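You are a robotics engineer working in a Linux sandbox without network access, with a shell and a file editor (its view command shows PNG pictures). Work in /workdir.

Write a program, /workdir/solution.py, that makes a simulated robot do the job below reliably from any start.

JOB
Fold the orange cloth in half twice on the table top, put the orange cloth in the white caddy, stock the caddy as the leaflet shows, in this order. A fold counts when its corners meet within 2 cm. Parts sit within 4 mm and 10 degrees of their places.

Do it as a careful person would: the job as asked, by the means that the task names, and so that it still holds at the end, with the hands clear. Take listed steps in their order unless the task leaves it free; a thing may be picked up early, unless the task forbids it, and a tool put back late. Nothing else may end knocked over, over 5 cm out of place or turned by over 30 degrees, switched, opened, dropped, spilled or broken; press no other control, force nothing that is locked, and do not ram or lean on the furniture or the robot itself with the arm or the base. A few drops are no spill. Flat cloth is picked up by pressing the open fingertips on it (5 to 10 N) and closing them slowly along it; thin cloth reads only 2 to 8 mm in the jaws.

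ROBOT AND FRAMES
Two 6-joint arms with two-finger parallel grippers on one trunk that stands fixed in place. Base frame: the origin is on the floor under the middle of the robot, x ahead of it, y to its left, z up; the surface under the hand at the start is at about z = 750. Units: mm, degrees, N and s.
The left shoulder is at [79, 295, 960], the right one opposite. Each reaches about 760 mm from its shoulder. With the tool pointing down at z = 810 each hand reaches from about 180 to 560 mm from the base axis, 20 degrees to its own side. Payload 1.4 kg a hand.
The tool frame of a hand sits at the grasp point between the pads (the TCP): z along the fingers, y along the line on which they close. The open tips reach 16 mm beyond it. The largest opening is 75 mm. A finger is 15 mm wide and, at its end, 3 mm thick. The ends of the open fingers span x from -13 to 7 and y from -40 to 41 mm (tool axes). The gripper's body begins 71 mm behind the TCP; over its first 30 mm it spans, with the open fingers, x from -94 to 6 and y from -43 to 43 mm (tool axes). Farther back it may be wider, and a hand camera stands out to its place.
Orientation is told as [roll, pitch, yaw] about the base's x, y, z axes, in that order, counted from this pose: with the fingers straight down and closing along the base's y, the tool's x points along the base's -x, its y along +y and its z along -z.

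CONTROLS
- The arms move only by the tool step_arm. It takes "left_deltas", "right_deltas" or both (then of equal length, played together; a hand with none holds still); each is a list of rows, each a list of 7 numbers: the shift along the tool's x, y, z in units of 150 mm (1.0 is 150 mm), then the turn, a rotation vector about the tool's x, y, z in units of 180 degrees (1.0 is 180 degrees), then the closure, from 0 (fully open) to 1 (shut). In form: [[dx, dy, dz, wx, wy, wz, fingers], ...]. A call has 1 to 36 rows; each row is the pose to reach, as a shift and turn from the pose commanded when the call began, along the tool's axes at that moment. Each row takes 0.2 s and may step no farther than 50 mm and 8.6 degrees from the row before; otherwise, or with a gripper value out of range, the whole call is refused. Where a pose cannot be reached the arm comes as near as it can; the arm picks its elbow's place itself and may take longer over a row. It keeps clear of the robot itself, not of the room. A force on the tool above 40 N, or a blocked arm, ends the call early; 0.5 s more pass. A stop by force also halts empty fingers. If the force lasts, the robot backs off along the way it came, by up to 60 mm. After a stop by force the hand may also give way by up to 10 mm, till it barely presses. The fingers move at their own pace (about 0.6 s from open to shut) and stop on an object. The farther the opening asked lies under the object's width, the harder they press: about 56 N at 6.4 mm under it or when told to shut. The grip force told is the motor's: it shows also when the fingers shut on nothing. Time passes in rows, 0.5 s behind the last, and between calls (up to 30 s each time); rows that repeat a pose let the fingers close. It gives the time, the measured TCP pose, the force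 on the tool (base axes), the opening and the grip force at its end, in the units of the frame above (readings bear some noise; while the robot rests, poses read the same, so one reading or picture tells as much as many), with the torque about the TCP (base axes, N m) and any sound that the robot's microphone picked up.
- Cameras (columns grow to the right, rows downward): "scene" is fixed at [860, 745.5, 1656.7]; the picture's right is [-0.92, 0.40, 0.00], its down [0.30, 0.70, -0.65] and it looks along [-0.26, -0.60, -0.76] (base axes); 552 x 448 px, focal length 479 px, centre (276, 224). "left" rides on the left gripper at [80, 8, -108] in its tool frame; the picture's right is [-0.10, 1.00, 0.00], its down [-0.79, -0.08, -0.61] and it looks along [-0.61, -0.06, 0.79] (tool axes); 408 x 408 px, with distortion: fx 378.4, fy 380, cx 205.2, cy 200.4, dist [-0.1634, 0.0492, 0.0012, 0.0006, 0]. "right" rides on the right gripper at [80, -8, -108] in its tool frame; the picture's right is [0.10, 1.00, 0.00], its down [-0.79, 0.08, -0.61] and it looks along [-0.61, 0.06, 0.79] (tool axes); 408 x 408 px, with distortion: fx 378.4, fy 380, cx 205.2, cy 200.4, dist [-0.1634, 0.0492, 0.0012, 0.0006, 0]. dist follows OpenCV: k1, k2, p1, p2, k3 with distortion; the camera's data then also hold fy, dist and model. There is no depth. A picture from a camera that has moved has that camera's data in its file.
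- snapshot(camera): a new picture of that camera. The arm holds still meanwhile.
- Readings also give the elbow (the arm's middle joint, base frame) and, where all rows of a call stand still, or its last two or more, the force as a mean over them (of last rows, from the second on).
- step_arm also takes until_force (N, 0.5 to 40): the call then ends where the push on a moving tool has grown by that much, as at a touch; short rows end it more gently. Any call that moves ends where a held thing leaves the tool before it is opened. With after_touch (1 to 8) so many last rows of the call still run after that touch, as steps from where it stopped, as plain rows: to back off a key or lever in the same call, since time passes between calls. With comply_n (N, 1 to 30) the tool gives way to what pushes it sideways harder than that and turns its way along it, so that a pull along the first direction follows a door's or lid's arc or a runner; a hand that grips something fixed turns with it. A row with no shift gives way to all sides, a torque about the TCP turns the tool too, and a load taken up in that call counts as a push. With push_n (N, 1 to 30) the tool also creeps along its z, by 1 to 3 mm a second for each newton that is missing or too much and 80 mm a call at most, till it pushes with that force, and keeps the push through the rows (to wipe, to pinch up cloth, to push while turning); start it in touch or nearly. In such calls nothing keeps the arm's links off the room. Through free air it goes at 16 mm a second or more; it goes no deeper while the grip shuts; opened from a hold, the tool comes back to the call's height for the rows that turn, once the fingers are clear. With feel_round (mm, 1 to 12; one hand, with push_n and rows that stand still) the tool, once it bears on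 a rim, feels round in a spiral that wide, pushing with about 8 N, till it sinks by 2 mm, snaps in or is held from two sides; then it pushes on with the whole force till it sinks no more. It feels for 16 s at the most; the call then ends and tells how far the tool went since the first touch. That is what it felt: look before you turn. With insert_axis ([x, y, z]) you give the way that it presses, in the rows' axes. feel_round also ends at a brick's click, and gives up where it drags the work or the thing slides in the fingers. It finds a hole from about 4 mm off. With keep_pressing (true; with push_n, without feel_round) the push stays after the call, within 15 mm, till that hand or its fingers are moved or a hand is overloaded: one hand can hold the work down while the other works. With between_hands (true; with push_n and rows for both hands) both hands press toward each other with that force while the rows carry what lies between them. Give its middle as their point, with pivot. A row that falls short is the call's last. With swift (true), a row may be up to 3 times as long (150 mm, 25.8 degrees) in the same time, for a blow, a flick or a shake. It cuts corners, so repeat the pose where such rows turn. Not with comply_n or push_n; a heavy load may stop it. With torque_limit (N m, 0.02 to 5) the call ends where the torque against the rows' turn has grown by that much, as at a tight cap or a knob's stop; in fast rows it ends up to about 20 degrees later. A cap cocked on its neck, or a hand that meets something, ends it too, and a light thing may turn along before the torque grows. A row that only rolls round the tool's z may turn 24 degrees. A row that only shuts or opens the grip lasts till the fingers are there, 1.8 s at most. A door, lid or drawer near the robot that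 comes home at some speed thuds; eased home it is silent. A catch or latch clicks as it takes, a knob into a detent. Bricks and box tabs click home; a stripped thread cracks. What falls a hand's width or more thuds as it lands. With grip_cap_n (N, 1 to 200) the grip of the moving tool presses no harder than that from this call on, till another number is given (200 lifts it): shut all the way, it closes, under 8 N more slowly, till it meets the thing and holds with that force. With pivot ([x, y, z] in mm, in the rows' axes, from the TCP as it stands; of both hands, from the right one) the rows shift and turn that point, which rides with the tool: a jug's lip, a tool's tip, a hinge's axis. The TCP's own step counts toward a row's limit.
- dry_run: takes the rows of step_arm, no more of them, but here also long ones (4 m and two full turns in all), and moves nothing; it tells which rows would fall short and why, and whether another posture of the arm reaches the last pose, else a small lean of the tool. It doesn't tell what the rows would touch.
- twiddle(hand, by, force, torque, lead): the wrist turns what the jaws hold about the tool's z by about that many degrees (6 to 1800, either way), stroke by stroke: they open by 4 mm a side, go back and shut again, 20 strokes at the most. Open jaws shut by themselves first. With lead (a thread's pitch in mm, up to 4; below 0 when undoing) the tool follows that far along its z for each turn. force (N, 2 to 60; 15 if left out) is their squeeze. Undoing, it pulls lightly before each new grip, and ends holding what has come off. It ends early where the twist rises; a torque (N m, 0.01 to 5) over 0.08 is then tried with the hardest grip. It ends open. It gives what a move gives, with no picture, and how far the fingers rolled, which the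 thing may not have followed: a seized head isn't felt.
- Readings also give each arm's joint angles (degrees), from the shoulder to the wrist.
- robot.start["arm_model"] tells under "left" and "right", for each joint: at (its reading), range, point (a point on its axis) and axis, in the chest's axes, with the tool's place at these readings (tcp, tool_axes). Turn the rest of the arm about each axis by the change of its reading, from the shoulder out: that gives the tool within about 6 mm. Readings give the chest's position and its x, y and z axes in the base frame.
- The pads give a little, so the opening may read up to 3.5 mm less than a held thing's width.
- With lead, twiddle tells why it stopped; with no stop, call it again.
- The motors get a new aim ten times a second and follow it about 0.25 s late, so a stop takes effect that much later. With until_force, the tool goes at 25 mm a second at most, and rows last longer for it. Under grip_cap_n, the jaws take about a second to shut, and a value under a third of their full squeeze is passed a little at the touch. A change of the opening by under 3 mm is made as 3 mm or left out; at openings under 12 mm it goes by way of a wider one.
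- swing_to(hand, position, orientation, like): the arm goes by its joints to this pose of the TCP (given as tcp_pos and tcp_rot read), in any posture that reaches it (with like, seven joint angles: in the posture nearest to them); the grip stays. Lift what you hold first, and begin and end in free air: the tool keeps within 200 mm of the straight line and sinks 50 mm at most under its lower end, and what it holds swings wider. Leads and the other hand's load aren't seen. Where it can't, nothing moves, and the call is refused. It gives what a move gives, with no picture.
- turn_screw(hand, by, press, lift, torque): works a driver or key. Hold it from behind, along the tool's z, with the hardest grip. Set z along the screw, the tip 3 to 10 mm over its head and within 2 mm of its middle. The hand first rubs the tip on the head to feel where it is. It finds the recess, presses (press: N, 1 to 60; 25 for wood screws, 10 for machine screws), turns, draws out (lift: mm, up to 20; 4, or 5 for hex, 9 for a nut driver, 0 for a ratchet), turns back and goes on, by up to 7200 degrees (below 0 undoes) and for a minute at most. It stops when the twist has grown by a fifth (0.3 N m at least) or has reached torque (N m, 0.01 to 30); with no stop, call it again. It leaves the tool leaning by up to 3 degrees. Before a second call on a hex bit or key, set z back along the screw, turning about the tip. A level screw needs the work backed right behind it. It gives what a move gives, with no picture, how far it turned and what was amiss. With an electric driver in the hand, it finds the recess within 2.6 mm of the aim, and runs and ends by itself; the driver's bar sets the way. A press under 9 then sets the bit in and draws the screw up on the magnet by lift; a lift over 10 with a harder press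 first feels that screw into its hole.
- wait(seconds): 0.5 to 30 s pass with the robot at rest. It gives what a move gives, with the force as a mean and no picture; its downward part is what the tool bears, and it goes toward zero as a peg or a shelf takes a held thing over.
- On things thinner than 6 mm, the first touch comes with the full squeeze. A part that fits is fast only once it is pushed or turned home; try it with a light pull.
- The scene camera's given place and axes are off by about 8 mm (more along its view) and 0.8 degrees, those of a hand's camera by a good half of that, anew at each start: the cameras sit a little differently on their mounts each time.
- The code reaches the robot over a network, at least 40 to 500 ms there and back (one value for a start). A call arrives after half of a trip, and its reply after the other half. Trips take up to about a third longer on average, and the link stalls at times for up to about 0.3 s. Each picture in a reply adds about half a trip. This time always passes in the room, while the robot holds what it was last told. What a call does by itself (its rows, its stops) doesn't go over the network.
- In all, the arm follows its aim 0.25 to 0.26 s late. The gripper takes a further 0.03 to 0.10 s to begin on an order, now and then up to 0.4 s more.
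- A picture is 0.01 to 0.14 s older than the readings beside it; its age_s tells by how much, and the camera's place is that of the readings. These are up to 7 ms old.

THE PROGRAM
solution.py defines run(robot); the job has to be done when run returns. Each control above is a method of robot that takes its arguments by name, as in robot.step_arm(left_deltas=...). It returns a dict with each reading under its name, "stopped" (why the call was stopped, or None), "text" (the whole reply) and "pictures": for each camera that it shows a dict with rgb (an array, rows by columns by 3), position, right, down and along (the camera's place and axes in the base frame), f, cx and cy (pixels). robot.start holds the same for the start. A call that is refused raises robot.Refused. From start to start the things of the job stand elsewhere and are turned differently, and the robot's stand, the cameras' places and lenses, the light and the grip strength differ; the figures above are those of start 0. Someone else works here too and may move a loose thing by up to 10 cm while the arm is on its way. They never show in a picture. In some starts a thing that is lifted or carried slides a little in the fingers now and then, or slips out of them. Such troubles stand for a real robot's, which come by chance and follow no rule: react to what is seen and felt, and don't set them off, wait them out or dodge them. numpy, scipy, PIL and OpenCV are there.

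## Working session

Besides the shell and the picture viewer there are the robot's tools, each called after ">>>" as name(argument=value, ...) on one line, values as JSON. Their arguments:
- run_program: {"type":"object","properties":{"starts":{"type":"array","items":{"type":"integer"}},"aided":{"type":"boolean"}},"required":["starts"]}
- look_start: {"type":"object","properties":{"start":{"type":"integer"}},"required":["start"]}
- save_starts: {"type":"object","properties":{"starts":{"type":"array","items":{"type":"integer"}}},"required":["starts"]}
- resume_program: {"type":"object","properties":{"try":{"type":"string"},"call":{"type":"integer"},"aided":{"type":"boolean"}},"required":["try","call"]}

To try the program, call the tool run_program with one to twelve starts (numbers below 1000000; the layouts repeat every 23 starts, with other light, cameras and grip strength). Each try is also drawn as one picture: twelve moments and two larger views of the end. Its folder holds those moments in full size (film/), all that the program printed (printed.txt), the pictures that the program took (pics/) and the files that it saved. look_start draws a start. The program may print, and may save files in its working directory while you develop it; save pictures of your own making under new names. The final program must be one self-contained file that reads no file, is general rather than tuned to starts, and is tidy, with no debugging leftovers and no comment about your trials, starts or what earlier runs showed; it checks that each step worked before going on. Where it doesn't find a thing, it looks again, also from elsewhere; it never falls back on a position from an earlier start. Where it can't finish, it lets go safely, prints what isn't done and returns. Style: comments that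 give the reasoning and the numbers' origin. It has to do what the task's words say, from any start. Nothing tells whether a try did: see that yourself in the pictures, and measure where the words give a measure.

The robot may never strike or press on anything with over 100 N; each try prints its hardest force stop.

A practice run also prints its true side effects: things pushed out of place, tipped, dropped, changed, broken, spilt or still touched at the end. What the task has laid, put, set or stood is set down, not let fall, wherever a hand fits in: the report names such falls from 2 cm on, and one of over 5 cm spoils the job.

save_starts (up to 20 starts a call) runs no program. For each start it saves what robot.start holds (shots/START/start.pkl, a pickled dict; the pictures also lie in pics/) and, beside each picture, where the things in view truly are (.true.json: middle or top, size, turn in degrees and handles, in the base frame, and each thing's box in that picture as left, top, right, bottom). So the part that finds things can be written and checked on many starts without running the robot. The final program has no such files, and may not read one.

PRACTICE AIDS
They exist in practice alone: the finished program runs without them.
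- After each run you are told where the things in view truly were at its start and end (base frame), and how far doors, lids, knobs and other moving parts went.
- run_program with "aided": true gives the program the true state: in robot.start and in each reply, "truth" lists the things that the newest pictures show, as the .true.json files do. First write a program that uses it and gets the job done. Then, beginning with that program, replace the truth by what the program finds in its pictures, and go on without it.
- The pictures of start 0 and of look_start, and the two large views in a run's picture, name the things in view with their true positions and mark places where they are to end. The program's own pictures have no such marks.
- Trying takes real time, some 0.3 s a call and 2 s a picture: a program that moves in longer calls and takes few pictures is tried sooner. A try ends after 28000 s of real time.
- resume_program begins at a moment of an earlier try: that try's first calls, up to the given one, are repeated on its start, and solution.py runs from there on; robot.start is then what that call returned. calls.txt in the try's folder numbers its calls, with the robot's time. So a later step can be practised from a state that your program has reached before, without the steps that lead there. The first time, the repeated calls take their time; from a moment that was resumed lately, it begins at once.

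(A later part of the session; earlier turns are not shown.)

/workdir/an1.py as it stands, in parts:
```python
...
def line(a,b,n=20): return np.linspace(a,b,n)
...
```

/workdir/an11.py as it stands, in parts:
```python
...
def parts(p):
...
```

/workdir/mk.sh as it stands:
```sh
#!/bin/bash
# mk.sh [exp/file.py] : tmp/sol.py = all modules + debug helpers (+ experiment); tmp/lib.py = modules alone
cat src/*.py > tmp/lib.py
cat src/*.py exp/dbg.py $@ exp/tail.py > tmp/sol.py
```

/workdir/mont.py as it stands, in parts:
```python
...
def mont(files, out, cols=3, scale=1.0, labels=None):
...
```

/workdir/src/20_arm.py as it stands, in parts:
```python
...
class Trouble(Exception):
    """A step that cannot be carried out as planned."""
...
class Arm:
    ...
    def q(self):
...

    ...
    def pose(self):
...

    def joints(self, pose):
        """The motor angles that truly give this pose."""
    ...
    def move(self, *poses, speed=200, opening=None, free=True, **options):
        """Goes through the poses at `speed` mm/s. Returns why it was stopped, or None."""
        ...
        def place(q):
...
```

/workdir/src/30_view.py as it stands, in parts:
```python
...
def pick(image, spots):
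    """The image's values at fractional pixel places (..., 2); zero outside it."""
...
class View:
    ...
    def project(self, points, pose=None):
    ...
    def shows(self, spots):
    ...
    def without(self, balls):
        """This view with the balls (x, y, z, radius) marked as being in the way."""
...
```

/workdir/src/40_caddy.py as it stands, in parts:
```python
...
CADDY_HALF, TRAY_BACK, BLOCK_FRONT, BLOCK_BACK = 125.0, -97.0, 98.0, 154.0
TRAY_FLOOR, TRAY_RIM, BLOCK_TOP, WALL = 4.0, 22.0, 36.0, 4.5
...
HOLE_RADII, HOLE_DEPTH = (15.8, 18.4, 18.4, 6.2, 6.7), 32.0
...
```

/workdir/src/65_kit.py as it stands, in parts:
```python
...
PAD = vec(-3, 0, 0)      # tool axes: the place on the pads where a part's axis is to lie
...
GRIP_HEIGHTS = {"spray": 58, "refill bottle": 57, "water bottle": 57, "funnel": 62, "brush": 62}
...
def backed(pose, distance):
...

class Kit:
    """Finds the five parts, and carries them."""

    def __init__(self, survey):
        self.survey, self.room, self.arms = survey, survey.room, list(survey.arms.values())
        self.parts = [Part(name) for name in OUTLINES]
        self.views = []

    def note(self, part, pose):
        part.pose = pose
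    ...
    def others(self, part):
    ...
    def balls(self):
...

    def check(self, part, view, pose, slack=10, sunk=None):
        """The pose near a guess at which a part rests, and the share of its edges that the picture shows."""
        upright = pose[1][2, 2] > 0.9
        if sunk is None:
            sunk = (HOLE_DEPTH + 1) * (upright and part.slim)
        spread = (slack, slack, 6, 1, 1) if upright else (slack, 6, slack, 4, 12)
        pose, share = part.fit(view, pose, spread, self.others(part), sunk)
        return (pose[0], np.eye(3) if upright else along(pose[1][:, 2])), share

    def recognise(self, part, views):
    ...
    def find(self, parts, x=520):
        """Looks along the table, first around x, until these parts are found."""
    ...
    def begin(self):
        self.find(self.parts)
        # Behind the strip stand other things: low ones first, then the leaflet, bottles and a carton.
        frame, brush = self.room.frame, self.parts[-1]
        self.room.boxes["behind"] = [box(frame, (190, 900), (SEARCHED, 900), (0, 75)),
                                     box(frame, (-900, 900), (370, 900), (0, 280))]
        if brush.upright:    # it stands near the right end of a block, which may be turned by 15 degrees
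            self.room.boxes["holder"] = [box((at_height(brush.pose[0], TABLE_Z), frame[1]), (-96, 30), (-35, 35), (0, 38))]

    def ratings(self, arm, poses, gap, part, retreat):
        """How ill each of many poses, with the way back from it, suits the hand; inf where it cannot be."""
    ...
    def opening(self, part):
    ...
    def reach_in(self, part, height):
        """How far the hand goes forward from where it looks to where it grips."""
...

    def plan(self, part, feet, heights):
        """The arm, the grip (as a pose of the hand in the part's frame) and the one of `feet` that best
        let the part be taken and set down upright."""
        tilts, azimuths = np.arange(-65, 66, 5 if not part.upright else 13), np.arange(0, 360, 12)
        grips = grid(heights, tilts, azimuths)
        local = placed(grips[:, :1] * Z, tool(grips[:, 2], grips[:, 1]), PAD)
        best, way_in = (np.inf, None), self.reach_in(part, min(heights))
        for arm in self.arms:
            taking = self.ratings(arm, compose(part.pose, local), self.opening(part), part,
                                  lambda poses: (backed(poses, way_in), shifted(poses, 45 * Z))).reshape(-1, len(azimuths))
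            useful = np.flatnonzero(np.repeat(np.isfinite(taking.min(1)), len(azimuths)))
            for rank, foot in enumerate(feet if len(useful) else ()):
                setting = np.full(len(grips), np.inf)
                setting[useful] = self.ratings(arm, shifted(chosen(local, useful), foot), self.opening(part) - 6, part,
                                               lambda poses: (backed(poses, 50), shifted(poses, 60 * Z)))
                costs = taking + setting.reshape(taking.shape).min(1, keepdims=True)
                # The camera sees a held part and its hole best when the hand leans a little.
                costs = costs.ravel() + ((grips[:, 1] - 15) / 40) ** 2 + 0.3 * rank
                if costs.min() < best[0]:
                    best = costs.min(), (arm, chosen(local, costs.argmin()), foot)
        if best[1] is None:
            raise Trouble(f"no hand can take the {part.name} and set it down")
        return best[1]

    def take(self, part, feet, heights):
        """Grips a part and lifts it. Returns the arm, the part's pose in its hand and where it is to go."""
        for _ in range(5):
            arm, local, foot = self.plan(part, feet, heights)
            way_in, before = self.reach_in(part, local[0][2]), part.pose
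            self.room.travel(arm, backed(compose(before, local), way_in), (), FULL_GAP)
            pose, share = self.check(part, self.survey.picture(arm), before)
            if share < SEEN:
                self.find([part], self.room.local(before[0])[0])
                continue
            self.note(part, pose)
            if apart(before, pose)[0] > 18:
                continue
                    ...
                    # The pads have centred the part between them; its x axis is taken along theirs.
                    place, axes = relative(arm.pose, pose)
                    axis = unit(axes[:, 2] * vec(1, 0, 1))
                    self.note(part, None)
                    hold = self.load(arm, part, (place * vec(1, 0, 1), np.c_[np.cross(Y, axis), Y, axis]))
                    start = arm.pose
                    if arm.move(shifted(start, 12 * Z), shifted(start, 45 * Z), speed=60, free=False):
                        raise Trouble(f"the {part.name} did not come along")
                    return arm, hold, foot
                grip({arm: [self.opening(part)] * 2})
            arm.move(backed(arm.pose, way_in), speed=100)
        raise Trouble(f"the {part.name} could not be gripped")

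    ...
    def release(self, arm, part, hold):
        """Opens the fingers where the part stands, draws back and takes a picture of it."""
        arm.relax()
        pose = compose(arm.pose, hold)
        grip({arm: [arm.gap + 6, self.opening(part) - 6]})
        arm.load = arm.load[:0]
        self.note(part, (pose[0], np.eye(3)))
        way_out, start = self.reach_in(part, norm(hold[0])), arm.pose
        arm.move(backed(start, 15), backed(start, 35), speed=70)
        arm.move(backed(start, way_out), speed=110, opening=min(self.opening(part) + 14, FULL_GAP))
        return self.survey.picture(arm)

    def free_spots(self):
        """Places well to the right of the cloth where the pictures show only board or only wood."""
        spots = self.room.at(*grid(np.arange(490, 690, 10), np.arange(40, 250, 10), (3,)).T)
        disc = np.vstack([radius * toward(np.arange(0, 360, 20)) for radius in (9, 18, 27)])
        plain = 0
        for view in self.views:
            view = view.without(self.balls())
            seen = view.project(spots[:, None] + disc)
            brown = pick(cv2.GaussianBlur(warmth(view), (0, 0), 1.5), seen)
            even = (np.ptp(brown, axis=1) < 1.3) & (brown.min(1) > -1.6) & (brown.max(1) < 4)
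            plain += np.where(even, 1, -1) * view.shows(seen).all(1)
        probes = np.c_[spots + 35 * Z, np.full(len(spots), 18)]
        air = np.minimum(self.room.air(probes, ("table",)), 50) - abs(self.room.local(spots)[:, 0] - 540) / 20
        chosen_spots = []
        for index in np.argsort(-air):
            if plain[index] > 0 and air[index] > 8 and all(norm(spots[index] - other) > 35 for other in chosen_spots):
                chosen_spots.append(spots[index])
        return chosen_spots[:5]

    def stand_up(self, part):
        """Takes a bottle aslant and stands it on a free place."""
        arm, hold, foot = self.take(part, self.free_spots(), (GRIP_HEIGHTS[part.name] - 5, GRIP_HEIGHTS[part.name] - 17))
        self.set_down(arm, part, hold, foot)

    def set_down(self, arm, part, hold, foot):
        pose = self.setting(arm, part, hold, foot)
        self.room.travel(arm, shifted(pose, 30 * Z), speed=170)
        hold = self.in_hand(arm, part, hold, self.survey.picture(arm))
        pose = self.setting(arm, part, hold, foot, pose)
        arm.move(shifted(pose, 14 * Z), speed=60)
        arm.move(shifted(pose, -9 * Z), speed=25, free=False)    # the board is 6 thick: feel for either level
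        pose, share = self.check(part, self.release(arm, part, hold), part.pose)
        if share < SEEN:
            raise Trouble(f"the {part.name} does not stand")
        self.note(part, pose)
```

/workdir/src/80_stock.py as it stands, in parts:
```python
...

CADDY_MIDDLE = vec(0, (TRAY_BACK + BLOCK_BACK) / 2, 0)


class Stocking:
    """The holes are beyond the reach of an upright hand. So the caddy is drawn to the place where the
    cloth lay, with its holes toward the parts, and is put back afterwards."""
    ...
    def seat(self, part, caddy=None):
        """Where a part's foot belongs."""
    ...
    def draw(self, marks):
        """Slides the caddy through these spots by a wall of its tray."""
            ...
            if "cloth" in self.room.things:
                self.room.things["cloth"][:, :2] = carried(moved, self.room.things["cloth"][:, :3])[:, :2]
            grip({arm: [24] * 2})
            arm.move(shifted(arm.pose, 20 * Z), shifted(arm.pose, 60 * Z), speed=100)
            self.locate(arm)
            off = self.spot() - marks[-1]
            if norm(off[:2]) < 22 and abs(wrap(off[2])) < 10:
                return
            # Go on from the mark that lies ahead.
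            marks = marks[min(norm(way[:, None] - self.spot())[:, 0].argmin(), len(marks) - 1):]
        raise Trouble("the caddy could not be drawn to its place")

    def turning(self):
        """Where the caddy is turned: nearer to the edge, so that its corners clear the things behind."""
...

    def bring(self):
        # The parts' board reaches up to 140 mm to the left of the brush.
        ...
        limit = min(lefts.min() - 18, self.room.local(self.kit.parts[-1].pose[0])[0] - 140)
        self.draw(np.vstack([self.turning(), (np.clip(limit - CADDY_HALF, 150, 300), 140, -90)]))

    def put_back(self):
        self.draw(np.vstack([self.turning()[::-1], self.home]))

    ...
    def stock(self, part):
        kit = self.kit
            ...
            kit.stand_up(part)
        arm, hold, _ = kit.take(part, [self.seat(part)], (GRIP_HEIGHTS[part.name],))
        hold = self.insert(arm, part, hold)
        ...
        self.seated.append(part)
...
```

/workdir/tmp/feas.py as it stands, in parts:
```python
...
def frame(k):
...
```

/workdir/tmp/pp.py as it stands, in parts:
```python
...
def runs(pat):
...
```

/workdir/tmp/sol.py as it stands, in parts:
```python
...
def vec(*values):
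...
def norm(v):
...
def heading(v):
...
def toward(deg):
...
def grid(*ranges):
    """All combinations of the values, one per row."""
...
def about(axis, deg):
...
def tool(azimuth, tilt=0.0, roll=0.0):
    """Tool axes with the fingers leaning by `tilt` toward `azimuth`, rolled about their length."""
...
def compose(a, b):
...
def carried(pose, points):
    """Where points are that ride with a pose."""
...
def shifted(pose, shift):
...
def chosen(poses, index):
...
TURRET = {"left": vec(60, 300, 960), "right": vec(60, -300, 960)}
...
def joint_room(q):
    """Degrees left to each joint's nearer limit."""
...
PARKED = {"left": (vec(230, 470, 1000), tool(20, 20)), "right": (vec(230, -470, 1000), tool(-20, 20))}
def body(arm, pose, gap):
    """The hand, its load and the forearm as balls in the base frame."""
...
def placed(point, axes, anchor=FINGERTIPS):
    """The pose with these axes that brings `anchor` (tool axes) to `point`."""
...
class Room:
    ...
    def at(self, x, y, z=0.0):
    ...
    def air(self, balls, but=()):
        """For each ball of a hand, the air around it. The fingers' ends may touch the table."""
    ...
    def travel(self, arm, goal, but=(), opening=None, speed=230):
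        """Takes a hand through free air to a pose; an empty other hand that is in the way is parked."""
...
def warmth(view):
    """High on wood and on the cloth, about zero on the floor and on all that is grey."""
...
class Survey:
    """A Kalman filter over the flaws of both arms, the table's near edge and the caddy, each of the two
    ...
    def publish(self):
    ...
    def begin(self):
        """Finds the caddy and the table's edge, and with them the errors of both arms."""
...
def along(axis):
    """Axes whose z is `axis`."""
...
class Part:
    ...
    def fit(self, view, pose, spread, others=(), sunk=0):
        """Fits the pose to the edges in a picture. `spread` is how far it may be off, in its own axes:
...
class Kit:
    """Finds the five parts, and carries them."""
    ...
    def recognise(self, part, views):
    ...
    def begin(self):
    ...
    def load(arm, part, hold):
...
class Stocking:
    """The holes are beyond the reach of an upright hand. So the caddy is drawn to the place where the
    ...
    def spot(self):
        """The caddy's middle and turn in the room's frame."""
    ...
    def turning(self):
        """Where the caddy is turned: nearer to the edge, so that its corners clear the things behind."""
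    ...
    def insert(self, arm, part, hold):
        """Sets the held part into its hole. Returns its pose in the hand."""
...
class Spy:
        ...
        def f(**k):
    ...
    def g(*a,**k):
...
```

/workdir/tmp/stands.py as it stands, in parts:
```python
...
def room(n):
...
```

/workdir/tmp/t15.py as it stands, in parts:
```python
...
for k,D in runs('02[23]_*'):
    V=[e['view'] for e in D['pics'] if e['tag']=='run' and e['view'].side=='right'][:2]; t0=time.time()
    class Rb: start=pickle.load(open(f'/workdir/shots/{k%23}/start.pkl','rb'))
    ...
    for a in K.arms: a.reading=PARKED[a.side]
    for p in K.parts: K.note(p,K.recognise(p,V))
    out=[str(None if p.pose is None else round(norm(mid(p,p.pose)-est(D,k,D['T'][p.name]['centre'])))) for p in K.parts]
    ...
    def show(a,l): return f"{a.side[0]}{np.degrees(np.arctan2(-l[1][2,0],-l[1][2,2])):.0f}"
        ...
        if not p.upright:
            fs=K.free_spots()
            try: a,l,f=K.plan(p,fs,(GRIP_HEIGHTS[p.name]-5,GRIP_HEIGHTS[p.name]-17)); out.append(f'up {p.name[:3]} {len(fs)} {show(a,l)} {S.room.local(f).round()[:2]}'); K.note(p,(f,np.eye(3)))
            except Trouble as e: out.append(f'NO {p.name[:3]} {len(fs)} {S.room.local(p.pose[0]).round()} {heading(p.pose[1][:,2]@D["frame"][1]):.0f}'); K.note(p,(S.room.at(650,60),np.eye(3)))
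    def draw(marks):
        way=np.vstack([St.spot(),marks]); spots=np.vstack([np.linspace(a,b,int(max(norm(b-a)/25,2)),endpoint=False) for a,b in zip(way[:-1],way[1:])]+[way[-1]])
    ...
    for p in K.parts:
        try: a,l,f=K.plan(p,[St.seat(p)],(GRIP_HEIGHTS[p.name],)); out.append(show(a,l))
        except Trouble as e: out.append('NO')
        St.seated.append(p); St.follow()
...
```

```bash
cd /workdir && ./mk.sh && cat > tmp/t16.py <<'EOF'
from pp import *
seen=set()
for k,D in runs('02[23]_*'):
    class Rb: start=pickle.load(open(f'/workdir/shots/{k%23}/start.pkl','rb'))
    S=Survey(Rb); S.x=D['x']; S.room.frame=D['frame']; S.publish(); K=Kit(S); St=Stocking(K)
    key=tuple((S.room.local(TURRET['left'])[:2]/30).round())
    if key in seen: continue
    seen.add(key)
    print(k,k%23,'J1',S.room.local(TURRET['left']),S.room.local(TURRET['right']),'home',St.home)
    marks=np.vstack([St.turning(),(280,140,-90)])
    way=np.vstack([St.spot(),marks]); spots=np.vstack([np.linspace(a,b,int(max(norm(b-a)/25,2)),endpoint=False) for a,b in zip(way[:-1],way[1:])]+[way[-1]])
    side = CADDY_HALF - WALL / 2
    walls = np.array([*[(s * side, y, 90) for s in (-1, 1) for y in range(-75, 60, 20)],*[(x, TRAY_BACK + WALL / 2, 0) for x in range(-100, 101, 25)]])
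    grips = grid(range(len(walls)), (0, 180), range(-35, 46, 5)); walls = walls[grips[:, 0].astype(int)]
    local = placed(np.c_[walls[:, :2], np.full(len(walls), TRAY_FLOOR + 7)], tool(walls[:, 2] + grips[:, 1], grips[:, 2]))
    for arm in K.arms:
        rooms=np.array([joint_room(arm.joints(compose(St.pose(s),local))) for s in spots]); m=rooms.min((0,2))
        for i in np.argsort(-m)[:2]: print('  ',arm.side,walls[i],grips[i,1:],m[i].round(1),rooms[:,i].min(1))
EOF
cd tmp && python t16.py
```

```text
230 0 J1 [ 448.  -305.4  210. ] [874.4 116.7 210. ] home [ -1.1 197.8   0.1]
   left [100.  -94.8   0. ] [180.  45.] -14.1 [ 53.5  53.7  53.9  60.6  65.  -14.1  20.   37.2  49.   49.8  50.6  51.5  52.6  53.9]
   left [ 75.  -94.8   0. ] [180.  45.] -18.5 [ 54.7  55.   55.2  67.9  59.8 -18.5   9.9  31.   44.7  51.   51.9  52.9  54.1  55.4]
   right [122.8  45.   90. ] [180.  20.] -135.3 [-135.3 -126.9 -118.8  -98.  -104.3 -132.3 -115.3  -98.9  -83.2  -68.1  -53.7  -40.   -26.9  -14.4]
   right [122.8  25.   90. ] [180.  25.] -135.5 [-135.5 -127.  -118.8  -96.7 -102.7 -130.6 -113.6  -97.3  -81.6  -66.6  -52.3  -38.6  -25.6  -13.2]
254 1 J1 [ 417.8 -372.4  210. ] [838.8  55.  210. ] home [  4.8 198.2  -0.1]
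   left [100.  -94.8   0. ] [180.  45.] -14.0 [ 48.6  48.6  48.5  68.4  64.6 -14.   17.5  34.3  46.2  56.   57.6  58.8  60.3  61.8]
   left [100.  -94.8   0. ] [180.  40.] -20.0 [ 44.   53.3  53.3  74.5  57.3 -20.   -1.5  25.2  39.1  49.7  58.7  62.4  63.7  65.1]
   right [122.8 -75.   90. ] [  0. -25.] -114.8 [-114.8 -106.1  -97.8  -79.7  -86.8 -112.8  -96.7  -81.3  -66.4  -58.6  -58.4  -58.1  -57.9  -57.6]
   right [122.8 -55.   90. ] [  0. -20.] -115.1 [-115.1 -106.5  -98.1  -80.2  -86.9 -112.7  -96.6  -81.2  -66.3  -58.5  -58.3  -58.   -57.8  -57.5]
302 3 J1 [ 352.  -412.4  210. ] [777.9  10.2 210. ] home [ -2.1 197.5  -0. ]
   left [100.  -94.8   0. ] [180.  45.] 24.8 [37.5 45.8 45.6 67.3 70.8 24.8 38.7 49.3 58.1 60.7 62.3 64.  65.9 62.5]
   left [100.  -94.8   0. ] [180.  40.] 11.7 [33.5 44.4 50.7 69.9 66.  11.7 29.9 42.  51.6 59.7 65.3 66.9 68.6 67.9]
   right [122.8  45.   90. ] [0. 5.] -91.6 [-91.6 -82.9 -74.5 -58.4 -64.4 -87.9 -72.3 -62.4 -62.4 -62.5 -62.6 -62.6 -62.7 -61.2]
   right [122.8 -75.   90. ] [  0. -25.] -91.9 [-91.9 -82.9 -74.4 -54.6 -58.7 -81.7 -66.3 -62.8 -61.2 -61.1 -61.  -61.  -60.9 -60.8]
326 4 J1 [ 346.8 -356.6  210. ] [781.1  57.5 210. ] home [ -2.5 202.1  -0.4]
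   left [100.  -94.8   0. ] [180.  45.] 43.9 [47.7 47.5 47.3 54.1 66.7 43.9 53.9 55.  56.2 57.6 59.1 60.1 54.8 49.9]
   left [100.  -94.8   0. ] [180.  40.] 36.9 [52.6 52.  51.4 59.2 72.6 36.9 48.4 58.  59.9 61.1 62.5 64.1 59.6 54.8]
   right [122.8 -35.   90. ] [180.  35.] -86.4 [-86.4 -77.9 -69.8 -52.  -60.2 -86.  -70.5 -55.7 -41.5 -28.  -15.2  19.1  37.5  50.9]
   right [122.8 -55.   90. ] [180.  40.] -86.5 [-86.5 -77.9 -69.7 -50.7 -59.5 -85.7 -70.2 -55.4 -41.2 -27.7 -14.9  19.7  37.9  51.2]
398 7 J1 [ 511.2 -318.   210. ] [933.5 108.3 210. ] home [  5.2 203.2   0.1]
   left [100.  -94.8   0. ] [180.  45.] -41.9 [ 51.1  55.3  55.7  71.7  44.5 -41.9 -29.3 -17.4  10.9  31.8  45.3  51.3  52.1  52.9]
   left [122.8  45.   90. ] [180.  -5.] -44.3 [-44.3 -32.9 -21.9 -11.5 -20.  -43.1 -31.9 -21.4 -11.4  15.5  22.8  28.2  32.5  36.2]
   right [122.8 -55.   90. ] [  0. -20.] -167.1 [-167.1 -157.8 -148.9 -128.3 -136.6 -167.1 -149.2 -132.  -115.3  -99.3  -83.9  -69.1  -54.9  -54. ]
   right [122.8 -35.   90. ] [  0. -15.] -167.4 [-167.4 -158.1 -149.2 -128.8 -136.8 -167.1 -149.2 -132.  -115.3  -99.3  -83.9  -69.1  -55.   -53.7]
422 8 J1 [ 391.6 -352.   210. ] [820.7  67.4 210. ] home [ -2.9 203.7  -0.4]
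   left [100.  -94.8   0. ] [180.  45.] 23.3 [47.8 47.7 47.6 59.5 72.2 23.3 38.8 50.4 55.  56.1 57.4 58.8 60.4 56. ]
   left [100.  -94.8   0. ] [180.  40.] 12.0 [52.6 52.5 52.4 65.  69.1 12.  31.3 44.3 54.7 59.9 61.1 62.4 63.8 60.7]
   right [122.8   5.   90. ] [180.  25.] -109.3 [-109.3 -100.5  -92.2  -75.   -82.7 -109.   -92.6  -76.8  -61.8  -47.3  -33.6  -20.5    6.1   30.6]
   right [122.8 -15.   90. ] [180.  30.] -109.4 [-109.4 -100.6  -92.2  -73.8  -81.5 -107.8  -91.4  -75.7  -60.6  -46.3  -32.5  -19.5    9.2   32. ]
```

```bash
cd /workdir && python - <<'EOF'
import re
p='src/80_stock.py'; s=open(p).read()
s=s.replace('''CADDY_MIDDLE = vec(0, (TRAY_BACK + BLOCK_BACK) / 2, 0)
''','''CADDY_MIDDLE = vec(0, (TRAY_BACK + BLOCK_BACK) / 2, 0)
# The caddy's way (x, y, turn) in the room's frame. It is turned near the edge, where its corners,
# 177 from its middle, clear the things behind the strip.
TURNING = vec((90, 140, 0), (150, 108, -35), (190, 108, -60))
''')
a=s.index('    def turning(self)'); b=s.index('    def bring(self)')
s=s[:a]+s[b:]
s=s.replace("np.vstack([self.turning(), (np.clip(limit - CADDY_HALF, 150, 300), 140, -90)])","np.vstack([TURNING, (np.clip(limit - CADDY_HALF, 200, 300), 140, -90)])")
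s=s.replace("self.turning()[::-1]","TURNING[::-1]")
s=s.replace('''            marks = marks[min(norm(way[:, None] - self.spot())[:, 0].argmin(), len(marks) - 1):]
''','''            marks = marks[min(norm(way - self.spot()).argmin(), len(marks) - 1):]
''').replace("# Go on from the mark that lies ahead.","# Go on with the mark after the one that it has got to.")
open(p,'w').write(s)
EOF
./mk.sh && cd tmp && python t15.py
```

```text
230 3 3 4 5 4 draw 291 l45 [ 35. -95.] r13 r-0 r-0 r13 r13 draw -1 l45 [ 35. -95.] 1.0 1.2Traceback (most recent call last):
  File "/workdir/tmp/t15.py", line 12, in <module>
    if not p.upright:
           ^^^^^^^^^
  File "/workdir/tmp/lib.py", line 1132, in upright
    return self.pose[1][2, 2] > 0.9
           ~~~~~~~~~^^^
TypeError: 'NoneType' object is not subscriptable
```

```bash
cd /workdir/tmp && sed -i 's/\[:2\]; t0=time.time()/; t0=time.time()/; s/for p in K.parts: K.note(p,K.recognise(p,V))/V=[e["view"] for e in D["pics"] if e["tag"] in ("run","look") and e["t"]>D["pics"][6]["t"]][:5]\n    for p in K.parts: K.note(p,K.recognise(p,V[:2]) or K.recognise(p,V[:3]) or K.recognise(p,V[1:]))\n    if any(p.pose is None for p in K.parts): print(k,[p.pose is None for p in K.parts],[(e["tag"],e["view"].side[0]) for e in D["pics"]]); continue/' t15.py && python t15.py
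```

```text
230 3 3 4 5 4 draw 291 l45 [ 35. -95.] r13 r-0 r-0 r13 r13 draw -1 l45 [ 35. -95.] 0.9 1.2
254 4 3 4 3 3 draw 289 l45 [ 85. -95.] r13 r-0 r-0 r13 r13 draw 5 l45 [ 85. -95.] 1.4 1.0
302 4 4 4 6 3 draw 291 l45 [110. -95.] r13 r-0 r-0 r13 r13 draw -2 l45 [110. -95.] 0.9 1.1
326 3 5 4 3 2 up ref 2 l60 [550.  90.] draw 293 l45 [ 10. -95.] r13 r-0 r-0 r13 r13 draw -3 l45 [ 10. -95.] 1.0 1.2
398 8 6 7 8 6 NO spr 4 [591. 102.  14.] -13 draw 293 l40 [109. -95.] l26 l13 l13 l26 l26 draw 5 l40 [109. -95.] 0.9 1.2
422 4 4 5 3 3 draw 281 l45 [ 35. -95.] r13 r-0 r-0 r26 r13 draw -3 l45 [ 35. -95.] 1.4 0.9
446 8 3 4 7 3 NO spr 5 [609.  89.  13.] 5 draw 297 l45 [ 85. -95.] r-0 r13 r-0 r26 r13 draw 4 l45 [ 85. -95.] 0.8 1.2
470 5 5 4 4 4 up spr 5 r-45 [490. 150.] up ref 3 l55 [650. 130.] draw 280 l40 [ 59. -95.] r13 r-0 r-0 r13 r13 draw 1 l40 [ 59. -95.] 1.1 1.6
494 2 5 5 1 3 NO spr 3 [599.  83.  14.] 11 draw 277 l45 [ 35. -95.] NO r-0 r-0 l13 r13 draw -5 l45 [ 35. -95.] 0.8 1.2
```

```bash
cd /workdir/tmp && cat > t17.py <<'EOF'
from pp import *
ims=[];lb=[]
for k,D in runs('022_*'):
    if k%23 in (7,9,11,10,4,8):
        V=[e['view'] for e in D['pics'] if e['tag']=='run' and e['view'].side=='right']
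        v=V[0]; xs,ys=np.meshgrid(np.arange(330,760,1.),np.arange(330,-30,-1.))
        im=pick(bgr(v),v.project(carried(D['frame'],np.stack([xs,ys,0*xs],-1))))
        im=np.clip((im/255.)**.7*255,0,255).astype(np.uint8)
        for x in range(400,760,100): cv2.line(im,(x-330,0),(x-330,8),(0,255,0))
        for y in range(0,330,100): cv2.line(im,(0,330-y),(8,330-y),(0,255,0))
        ims.append(im); lb.append(str(k%23))
mont(ims,'/workdir/tmp/a.png',3,1,lb)
EOF
python t17.py
```

```text
(no output)
```

View /workdir/tmp/a.png

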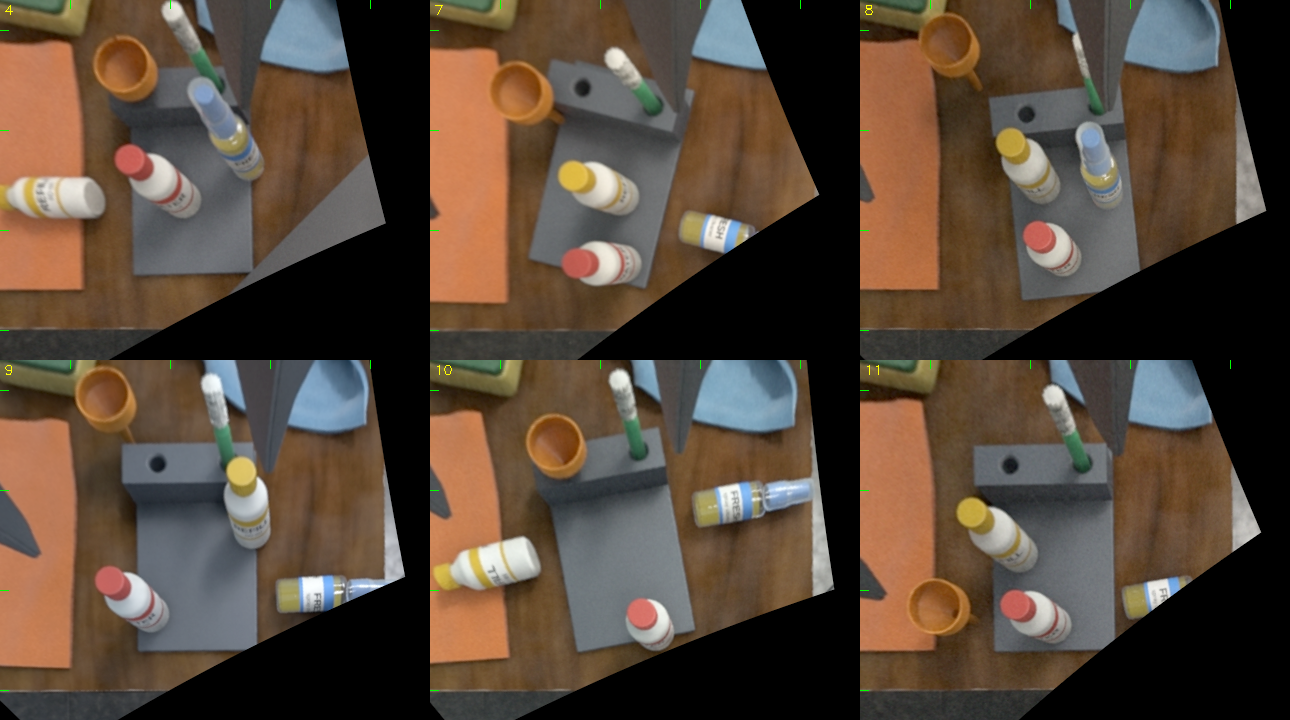

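```bash
cd /workdir && python - <<'EOF'
p='src/65_kit.py'; s=open(p).read()
s=s.replace('''class Kit:
''','''def stands(pose):
    return pose[1][2, 2] > 0.9


def rested(pose):
    """A round part's pose without its meaningless turn about its length; a standing one is plumb."""
    return pose[0], np.eye(3) if stands(pose) else along(pose[1][:, 2])


class Kit:
''')
s=s.replace('''        upright = pose[1][2, 2] > 0.9
        if sunk is None:
            sunk = (HOLE_DEPTH + 1) * (upright and part.slim)
        spread = (slack, slack, 6, 1, 1) if upright else (slack, 6, slack, 4, 12)
        pose, share = part.fit(view, pose, spread, self.others(part), sunk)
        return (pose[0], np.eye(3) if upright else along(pose[1][:, 2])), share
''','''        spread = (slack, slack, 6, 1, 1) if stands(pose) else (slack, 6, slack, 4, 12)
        pose, share = part.fit(view, pose, spread, self.others(part), (HOLE_DEPTH + 1) * (stands(pose) and part.slim))
        return rested(pose), share
''').replace("def check(self, part, view, pose, slack=10, sunk=None):","def check(self, part, view, pose, slack=10):")
a=s.index('    def plan(self'); b=s.index('    def take(self')
s=s[:a]+'''    def plan(self, part, goals, heights):
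        """The arm, the grip (as a pose of the hand in the part's frame) and the one of the goals that best
        let the part be taken and set down; or None."""
        # Tilts count from the part's length. The camera sees a held part and its hole best when the
        # hand leans a little; a part that stays lying is best taken from above.
        liked = 15 if stands(goals[0]) else 90
        tilts = np.arange(-65, 66, 13 if part.upright else 5) if stands(goals[0]) else np.arange(50, 131, 10)
        azimuths = np.arange(0, 360, 12)
        grips = grid(heights, tilts, azimuths)
        local = placed(grips[:, :1] * Z, tool(grips[:, 2], grips[:, 1]), PAD)
        best, way_in = (np.inf, None), self.reach_in(part, min(heights))
        for arm in self.arms:
            taking = self.ratings(arm, compose(part.pose, local), self.opening(part), part,
                                  lambda poses: (backed(poses, way_in), shifted(poses, 45 * Z))).reshape(-1, len(azimuths))
            useful = np.flatnonzero(np.repeat(np.isfinite(taking.min(1)), len(azimuths)))
            for rank, goal in enumerate(goals if len(useful) else ()):
                setting = np.full(len(grips), np.inf)
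                setting[useful] = self.ratings(arm, compose(goal, chosen(local, useful)), self.opening(part) - 6, part,
                                               lambda poses: (backed(poses, 50), shifted(poses, 60 * Z)))
                setting = setting.reshape(taking.shape)
                costs = (taking + (setting.min(1, keepdims=True) if stands(goal) else setting)).ravel()
                costs += ((grips[:, 1] - liked) / 40) ** 2 + 0.3 * rank
                if costs.min() < best[0]:
                    best = costs.min(), (arm, chosen(local, costs.argmin()), goal)
        return best[1]

'''+s[b:]
s=s.replace('''    def take(self, part, feet, heights):''','''    def take(self, part, goals, heights):''')
s=s.replace('''            arm, local, foot = self.plan(part, feet, heights)
''','''            plan = self.plan(part, goals, heights)
            if plan is None:
                raise Trouble(f"no hand can take the {part.name} and set it down")
            arm, local, goal = plan
''').replace("return arm, hold, foot\n","return arm, hold, goal\n")
s=s.replace("        self.note(part, (pose[0], np.eye(3)))\n        way_out","        self.note(part, rested(pose))\n        way_out")
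s=s.replace('''        return chosen_spots[:5]
''','''        if not chosen_spots:
            raise Trouble("there is no free place to stand a bottle")
        return [(spot, np.eye(3)) for spot in chosen_spots[:5]]
''')
a=s.index('    def stand_up(self'); b=s.index('    def set_down(self')
s=s[:a]+'''    def stand_up(self, part):
        """Takes a bottle aslant and stands it on a free place."""
        heights = GRIP_HEIGHTS[part.name] - vec(5, 17)
        if self.plan(part, self.free_spots(), heights) is None:
            self.swivel(part, heights)
        arm, hold, goal = self.take(part, self.free_spots(), heights)
        self.set_down(arm, part, hold, goal[0])

    def swivel(self, part, heights):
        """Turns a lying bottle on the spot till a hand can take it aslant."""
        start, middle = part.pose, part.length / 2 * Z
        for angle, inward in sorted(grid(range(-180, 180, 30), (0, 25)), key=lambda row: abs(row).sum()):
            goal = placed(carried(start, middle) + inward * self.room.frame[1][:, 1], about(Z, angle) @ start[1], middle)
            if self.room.air(part.balls(goal), (part.name, "table", "beam")).min() < 5:
                continue
            self.note(part, goal)
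            useful = self.plan(part, self.free_spots(), heights)
            self.note(part, start)
            if useful and self.plan(part, [goal], heights[1:]):
                break
        else:
            raise Trouble(f"the {part.name} lies out of reach")
        arm, hold, _ = self.take(part, [goal], heights[1:])
        spin = about(Z, heading(goal[1][:, 2]) - heading(arm.pose[1] @ hold[1][:, 2]))
        pose = placed(carried(goal, middle), spin @ arm.pose[1], carried(hold, middle))
        self.room.travel(arm, shifted(pose, 30 * Z), speed=170)
        arm.move(shifted(pose, 8 * Z), shifted(pose, -5 * Z), speed=30, free=False)
        self.release(arm, part, hold)

'''+s[b:]
open(p,'w').write(s)
p='src/80_stock.py'; s=open(p).read()
s=s.replace("kit.take(part, [self.seat(part)], ","kit.take(part, [(self.seat(part), np.eye(3))], ")
open(p,'w').write(s)
p='tmp/t15.py'; s=open(p).read()
a=s.index("            fs=K.free_spots()"); b=s.index("    def draw(marks)")
s=s[:a]+'''            H=GRIP_HEIGHTS[p.name]-vec(5,17); pl=K.plan(p,K.free_spots(),H)
            if pl is None:
                def take(part,goals,h): a,l,g=K.plan(part,goals,h); out.append(f'swivel {show(a,l)} {heading(g[1][:,2]@D["frame"][1]):.0f}'); K.note(part,g); raise KeyError
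                K.take=take
                try: K.swivel(p,H)
                except KeyError: pl=K.plan(p,K.free_spots(),H)
                except Trouble: pass
            if pl: a,l,f=pl; out.append(f'up {p.name[:3]} {show(a,l)} {S.room.local(f[0]).round()[:2]}'); K.note(p,f)
            else: out.append(f'NO {p.name[:3]} {S.room.local(p.pose[0]).round()} {heading(p.pose[1][:,2]@D["frame"][1]):.0f}'); K.note(p,(S.room.at(650,60),np.eye(3)))
'''+s[b:]
s=s.replace("K.plan(p,[St.seat(p)],","K.plan(p,[(St.seat(p),np.eye(3))],").replace("except Trouble as e: out.append('NO')","except TypeError as e: out.append('NO')")
open(p,'w').write(s)
EOF
./mk.sh && cd tmp && python t15.py
```

```text
230 3 3 4 5 4 draw 291 l45 [ 35. -95.] r13 r-0 r-0 r13 r13 draw -1 l45 [ 35. -95.] 1.0 1.2
254 4 3 4 3 3 draw 289 l45 [ 85. -95.] r13 r-0 r-0 r13 r13 draw 5 l45 [ 85. -95.] 1.5 1.1
302 4 4 4 6 3 draw 291 l45 [110. -95.] r13 r-0 r-0 r13 r13 draw -2 l45 [110. -95.] 0.9 1.0
326 3 5 4 3 2 up ref l60 [550.  90.] draw 293 l45 [ 10. -95.] r13 r-0 r-0 r13 r13 draw -3 l45 [ 10. -95.] 1.2 1.3
398 8 6 7 8 6 NO spr [592.  97.  14.] 17 draw 293 l40 [109. -95.] l26 l13 l13 l26 l26 draw 5 l40 [109. -95.] 0.9 2.5
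422 4 4 5 3 3 draw 281 l45 [ 35. -95.] r13 r-0 r-0 r26 r13 draw -3 l45 [ 35. -95.] 1.8 1.2
446 8 3 4 7 3 NO spr [609.  89.  13.] 5 draw 297 l45 [ 85. -95.] r-0 r13 r-0 r26 r13 draw 4 l45 [ 85. -95.] 0.9 6.9
470 5 5 4 4 4 up spr r-45 [490. 150.] up ref l55 [650. 130.] draw 280 l40 [ 59. -95.] r13 r-0 r-0 r13 r13 draw 1 l40 [ 59. -95.] 1.3 1.7
494 2 5 5 1 3 NO spr [599.  83.  14.] 11 draw 277 l45 [ 35. -95.] NO r-0 r-0 l13 r13 draw -5 l45 [ 35. -95.] 0.9 6.9
```

```bash
cd /workdir/tmp && cat > t18.py <<'EOF'
from pp import *
for k,D in runs('022_*'):
    if k%23 not in(7,9,11): continue
    class Rb: start=pickle.load(open(f'/workdir/shots/{k%23}/start.pkl','rb'))
    S=Survey(Rb); S.x=D['x']; S.room.frame=D['frame']; S.publish(); K=Kit(S)
    for a in K.arms: a.reading=PARKED[a.side]
    V=[e["view"] for e in D["pics"] if e["tag"] in ("run","look") and e["t"]>D["pics"][6]["t"]][:5]
    for p in K.parts: K.note(p,K.recognise(p,V[:2]) or K.recognise(p,V[:3]) or K.recognise(p,V[1:]))
    K.views=V; K.find=lambda p:S.room.boxes.pop('unknown'); K.begin()
    p=K.parts[0]; print(k%23,S.room.local(p.pose[0]),p.pose[0],[S.room.local(f[0])[:2] for f in K.free_spots()])
    grips=grid((41,53),np.arange(20,161,10),np.arange(0,360,6)); local=placed(grips[:,:1]*Z,tool(grips[:,2],grips[:,1]),PAD)
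    for a in K.arms:
        P=compose(p.pose,local); jr=joint_room(a.joints(P)); B=body(a,P,K.opening(p)); ok=S.room.air(B,[n for n in [*S.room.boxes,*S.room.things] if n not in('table','turrets')]).min(1)>1
        r=K.ratings(a,P,K.opening(p),p,lambda q:(backed(q,65),shifted(q,45*Z)))
        print(a.side,'ok table',ok.sum(),'joints',(ok&(jr.min(1)>3)).sum(),'rated',np.isfinite(r).sum(),sorted(set(grips[np.isfinite(r),1])))
        i=np.flatnonzero(ok&(jr.min(1)>3))
        if len(i):
          for n in [*S.room.boxes,*S.room.things]:
            print('   ',n,(S.room.air(B[i],[m for m in [*S.room.boxes,*S.room.things] if m not in(n,'turrets')]).min(1)>1).sum(),end='')
        print()
EOF
python t18.py
```

```text
7 [591.  102.   14.4] [298.9 -54.5 764.4] [array([680., 140.]), array([640., 150.]), array([620.,  40.]), array([660.,  40.])]
left ok table 240 joints 174 rated 0 []
    beam 47    table 174    caddy 174    behind 174    holder 174    turrets 174    spray 174    refill bottle 113    water bottle 122    funnel 174    brush 174
right ok table 240 joints 0 rated 0 []

9 [609.   88.6  12.7] [ 245.2 -164.7  762.7] [array([670., 200.]), array([550.,  90.]), array([530., 120.]), array([680., 150.]), array([640., 150.])]
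left ok table 160 joints 86 rated 0 []
    beam 11    table 86    caddy 86    behind 86    holder 86    turrets 86    spray 86    refill bottle 79    water bottle 68    funnel 86    brush 86
right ok table 159 joints 0 rated 0 []

11 [599.1  83.   13.8] [ 222.  -152.2  763.8] [array([660., 180.]), array([550., 120.]), array([630., 150.])]
left ok table 148 joints 87 rated 0 []
    beam 0    table 87    caddy 87    behind 87    holder 87    turrets 87    spray 87    refill bottle 87    water bottle 16    funnel 87    brush 87
right ok table 153 joints 1 rated 0 []
    beam 0    table 1    caddy 1    behind 1    holder 1    turrets 1    spray 1    refill bottle 1    water bottle 1    funnel 1    brush 1
```

```bash
cd /workdir && python - <<'EOF'
p='src/65_kit.py'; s=open(p).read()
a=s.index('    def swivel(self'); b=s.index('    def set_down(self')
s=s[:a]+'''    def lay_out(self, part, heights):
        """Moves a lying bottle to where a hand can take it aslant: the cloth's place if that is free."""
        start, middle, by_foot = part.pose, part.length / 2 * Z, (14, 27, 40)
        for x, y in ((330, 130), (650, 170), (530, 90), self.room.local(carried(start, middle))[:2]):
            goals = []
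            for angle in range(0, 360, 30):
                goal = placed(self.room.at(x, y, part.radius + 3), along(toward(angle)), middle)
                self.note(part, goal)
                if self.room.air(part.balls(), (part.name, "table")).min() > 5 and self.plan(part, self.free_spots(), heights):
                    goals.append(goal)
            self.note(part, start)
            if goals and self.plan(part, goals, by_foot):
                break
        else:
            raise Trouble(f"the {part.name} lies out of reach")
        arm, hold, goal = self.take(part, goals, by_foot)
        spin = about(Z, heading(goal[1][:, 2]) - heading(arm.pose[1] @ hold[1][:, 2]))
        pose = placed(carried(goal, middle), spin @ arm.pose[1], carried(hold, middle))
        self.room.travel(arm, shifted(pose, 30 * Z), speed=170)
        arm.move(shifted(pose, 10 * Z), shifted(pose, -7 * Z), speed=30, free=False)
        self.release(arm, part, hold)

'''+s[b:]
s=s.replace("self.swivel(part, heights)","self.lay_out(part, heights)")
open(p,'w').write(s)
EOF
sed -i 's/K.swivel/K.lay_out/' tmp/t15.py; ./mk.sh && cd tmp && python t15.py
```

```text
230 3 3 4 5 4 draw 291 l45 [ 35. -95.] r13 r-0 r-0 r13 r13 draw -1 l45 [ 35. -95.] 1.0 1.2
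254 4 3 4 3 3 draw 289 l45 [ 85. -95.] r13 r-0 r-0 r13 r13 draw 5 l45 [ 85. -95.] 1.5 1.2
302 4 4 4 6 3 draw 291 l45 [110. -95.] r13 r-0 r-0 r13 r13 draw -2 l45 [110. -95.] 0.9 1.1
326 3 5 4 3 2 up ref l60 [550.  90.] draw 293 l45 [ 10. -95.] r13 r-0 r-0 r13 r13 draw -3 l45 [ 10. -95.] 1.1 1.2
398 8 6 7 8 6 NO spr [371.  89.  19.] 135 draw 293 l40 [109. -95.] l26 l13 l13 l26 l26 draw 5 l40 [109. -95.] 0.9 1.2
422 4 4 5 3 3 draw 281 l45 [ 35. -95.] r13 r-0 r-0 r26 r13 draw -3 l45 [ 35. -95.] 1.7 1.1
446 8 3 4 7 3 NO spr [609.  89.  13.] 5 draw 297 l45 [ 85. -95.] r-0 r13 r-0 r26 r13 draw 4 l45 [ 85. -95.] 0.9 8.5
470 5 5 4 4 4 up spr r-45 [490. 150.] up ref l55 [650. 130.] draw 280 l40 [ 59. -95.] r13 r-0 r-0 r13 r13 draw 1 l40 [ 59. -95.] 1.3 1.7
494 2 5 5 1 3 NO spr [599.  83.  14.] 11 draw 277 l45 [ 35. -95.] NO r-0 r-0 l13 r13 draw -5 l45 [ 35. -95.] 0.9 5.8
```

```bash
cd /workdir && python - <<'EOF'
p='src/65_kit.py'; s=open(p).read()
a=s.index('    def free_spots(self'); b=s.index('    def stand_up(self')
s=s[:a]+'''    def level_spots(self):
        """Places well to the right of the cloth where the pictures show only board or only wood."""
        spots = self.room.at(*grid(np.arange(490, 690, 10), np.arange(40, 250, 10), (3,)).T)
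        disc = np.vstack([radius * toward(np.arange(0, 360, 20)) for radius in (9, 18, 27)])
        plain = 0
        for view in self.views:
            view = view.without(self.balls())
            seen = view.project(spots[:, None] + disc)
            brown = pick(cv2.GaussianBlur(warmth(view), (0, 0), 1.5), seen)
            even = (np.ptp(brown, axis=1) < 1.3) & (brown.min(1) > -1.6) & (brown.max(1) < 4)
            plain += np.where(even, 1, -1) * view.shows(seen).all(1)
        return spots[plain > 0]

    def free_spots(self):
        """Up to five level places, as poses, with the most room around them."""
        air = self.room.air(np.c_[self.level + 35 * Z, np.full(len(self.level), 18)], ("table",))
        rating = np.minimum(air, 50) - abs(self.room.local(self.level)[:, 0] - 540) / 20
        spots = []
        for index in np.argsort(-rating):
            if air[index] > 8 and all(norm(self.level[index] - other) > 35 for other in spots):
                spots.append(self.level[index])
        if not spots:
            raise Trouble("there is no free place to stand a bottle")
        return [(spot, np.eye(3)) for spot in spots[:5]]

'''+s[b:]
s=s.replace('''        self.find(self.parts)
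''','''        self.find(self.parts)
        self.level = self.level_spots()
''').replace("        self.views = []\n\n    def note","        self.views, self.level = [], None\n\n    def note")
open(p,'w').write(s)
EOF
./mk.sh; cd tmp; sed -i 's/grid((41,53),/grid((14,27),/' t18.py; python t18.py; python t15.py | grep spr
```

```text
7 [591.  102.   14.4] [298.9 -54.5 764.4] [array([680., 140.]), array([640., 150.]), array([620.,  40.]), array([660.,  40.])]
left ok table 236 joints 172 rated 14 [np.float64(80.0), np.float64(90.0), np.float64(100.0), np.float64(110.0)]
    beam 91    table 172    caddy 172    behind 172    holder 172    turrets 172    spray 172    refill bottle 122    water bottle 119    funnel 172    brush 172
right ok table 236 joints 0 rated 0 []

9 [609.   88.6  12.7] [ 245.2 -164.7  762.7] [array([670., 200.]), array([550.,  90.]), array([530., 120.]), array([680., 150.]), array([640., 150.])]
left ok table 201 joints 116 rated 0 []
    beam 24    table 116    caddy 116    behind 116    holder 116    turrets 116    spray 116    refill bottle 98    water bottle 54    funnel 116    brush 116
right ok table 193 joints 0 rated 0 []

11 [599.1  83.   13.8] [ 222.  -152.2  763.8] [array([660., 180.]), array([550., 120.]), array([630., 150.])]
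left ok table 204 joints 133 rated 0 []
    beam 19    table 133    caddy 133    behind 133    holder 133    turrets 133    spray 133    refill bottle 133    water bottle 45    funnel 110    brush 133
right ok table 200 joints 0 rated 0 []

398 8 6 7 8 6 swivel l90 165 up spr l65 [620.  40.] draw 293 l40 [109. -95.] l26 l13 l13 l26 l26 draw 5 l40 [109. -95.] 0.9 4.8
446 8 3 4 7 3 NO spr [609.  89.  13.] 5 draw 297 l45 [ 85. -95.] r-0 r13 r-0 r26 r13 draw 4 l45 [ 85. -95.] 0.9 8.5
470 5 5 4 4 4 up spr r-45 [490. 150.] up ref l55 [650. 130.] draw 280 l40 [ 59. -95.] r13 r-0 r-0 r13 r13 draw 1 l40 [ 59. -95.] 1.1 1.7
494 2 5 5 1 3 NO spr [599.  83.  14.] 11 draw 277 l45 [ 35. -95.] NO r-0 r-0 l13 r13 draw -5 l45 [ 35. -95.] 1.0 5.8
```

```bash
cd /workdir/tmp && cat >> t18.py <<'EOF'
    a=K.arms[1]; jr=joint_room(a.joints(P)); i=np.flatnonzero(ok); i=i[np.argsort(-jr[i].min(1))[:3]]
    for j in i: print(grips[j],a.joints(P)[j],S.room.air(B[j],(p.name,)).min())
    print([(q.name[:3],S.room.local(q.pose[0])[:2]) for q in K.parts], S.room.local(TURRET['right']), heading(D['frame'][1][:,0]))
EOF
python t18.py; python - <<'EOF'
import pickle
s=pickle.load(open('/workdir/shots/9/start.pkl','rb'))
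print(s['arm_model']['right'])
EOF
```

```text
7 [591.  102.   14.4] [298.9 -54.5 764.4] [array([680., 140.]), array([640., 150.]), array([620.,  40.]), array([660.,  40.])]
left ok table 236 joints 172 rated 14 [np.float64(80.0), np.float64(90.0), np.float64(100.0), np.float64(110.0)]
    beam 91    table 172    caddy 172    behind 172    holder 172    turrets 172    spray 172    refill bottle 122    water bottle 119    funnel 172    brush 172
right ok table 236 joints 0 rated 0 []

[ 27. 100. 138.] [  67.7   52.2   98.3   69.7  116.6 -129.2] -16.217501731562887
[ 14. 100. 138.] [  66.5   53.7   94.9   71.1  117.4 -130.3] -6.194552875619404
[ 27.  90. 138.] [  70.1   47.4  108.6   57.8  122.8 -131. ] -24.24268248434285
[('spr', array([591., 102.])), ('ref', array([522.4, 132.2])), ('wat', array([524.8,  66. ])), ('fun', array([460.1, 208.6])), ('bru', array([565.6, 207.5]))] [933.5 108.3 210. ] -135.27093732883267
9 [609.   88.6  12.7] [ 245.2 -164.7  762.7] [array([670., 200.]), array([550.,  90.]), array([530., 120.]), array([680., 150.]), array([640., 150.])]
left ok table 201 joints 116 rated 0 []
    beam 24    table 116    caddy 116    behind 116    holder 116    turrets 116    spray 116    refill bottle 98    water bottle 54    funnel 116    brush 116
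right ok table 193 joints 0 rated 0 []

[27. 90. 48.] [  3.6  33.4 136.6  42.7  61.5 124.1] -7.313634244209837
[ 27. 100.  48.] [  8.2  36.3 129.4  51.5  67.  125.6] -8.967729775485807
[14. 90. 48.] [  6.   34.  134.6  43.1  60.2 126.4] -8.764038402852092
[('spr', array([609. ,  88.6])), ('ref', array([581.2, 156.7])), ('wat', array([480.8,  74.5])), ('fun', array([463.8, 240.7])), ('bru', array([563.4, 202.9]))] [836.1  57.2 210. ] -135.98342474592587
11 [599.1  83.   13.8] [ 222.  -152.2  763.8] [array([660., 180.]), array([550., 120.]), array([630., 150.])]
left ok table 204 joints 133 rated 0 []
    beam 19    table 133    caddy 133    behind 133    holder 133    turrets 133    spray 133    refill bottle 133    water bottle 45    funnel 110    brush 133
right ok table 200 joints 0 rated 0 []

[27. 90. 42.] [  6.2  38.8 132.7  46.   61.6 118.9] -6.962359908562149
[ 27. 100.  42.] [ 10.8  41.2 126.2  53.9  67.2 120.3] -15.971010014316
[14. 90. 42.] [  8.6  39.3 130.8  46.5  60.1 121. ] -5.905236339899364
[('spr', array([599.1,  83. ])), ('ref', array([489.8, 134.5])), ('wat', array([522.7,  64.2])), ('fun', array([443.9,  70.7])), ('bru', array([561.9, 204.7]))] [818.1  70.5 210. ] -134.3750726407871
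{'at': [25.3, 6.36, 0.0, 88.1, 85.18, 89.43, 24.93], 'range': [[-148.0, 173.0], [-88.0, 118.0], [0.0, 0.0], [2.0, 175.0], [-88.0, 88.0], [2.0, 178.0], [-118.0, 118.0]], 'point': [[60.0, -300.0, -40.9], [78.1, -291.4, 0.0], [78.1, -291.4, 0.0], [104.5, -278.9, 262.4], [329.6, -172.6, 303.2], [365.7, -155.5, 229.4], [330.1, -172.0, 193.9]], 'axis': [[0.0, 0.0, 1.0], [-0.4273, 0.9041, 0.0], [0.0, 0.0, 0.0], [-0.4273, 0.9041, 0.0], [-0.4273, 0.9041, 0.0], [-0.9041, -0.4273, -0.0063], [0.0014, 0.0118, -0.9999]], 'slides': [False, False, False, False, False, False, False], 'tcp': [286.2, -170.7, 62.8], 'tool_axes': [[-1.0, -0.0064, -0.0015], [-0.0064, 0.9999, 0.0118], [0.0014, 0.0118, -0.9999]]}
```

```bash
cd /workdir && python - <<'EOF'
import cv2,sys
sys.path.insert(0,'/workdir')
from mont import mont
ims=[cv2.imread(f'/workdir/shots/{k}/pics/000_scene.png') for k in (9,11)]
ims=[((i/255.)**.7*255).astype('uint8') for i in ims]
mont(ims,'/workdir/tmp/a.png',2,1.3,['9','11'])
EOF
```

```text
(no output)
```

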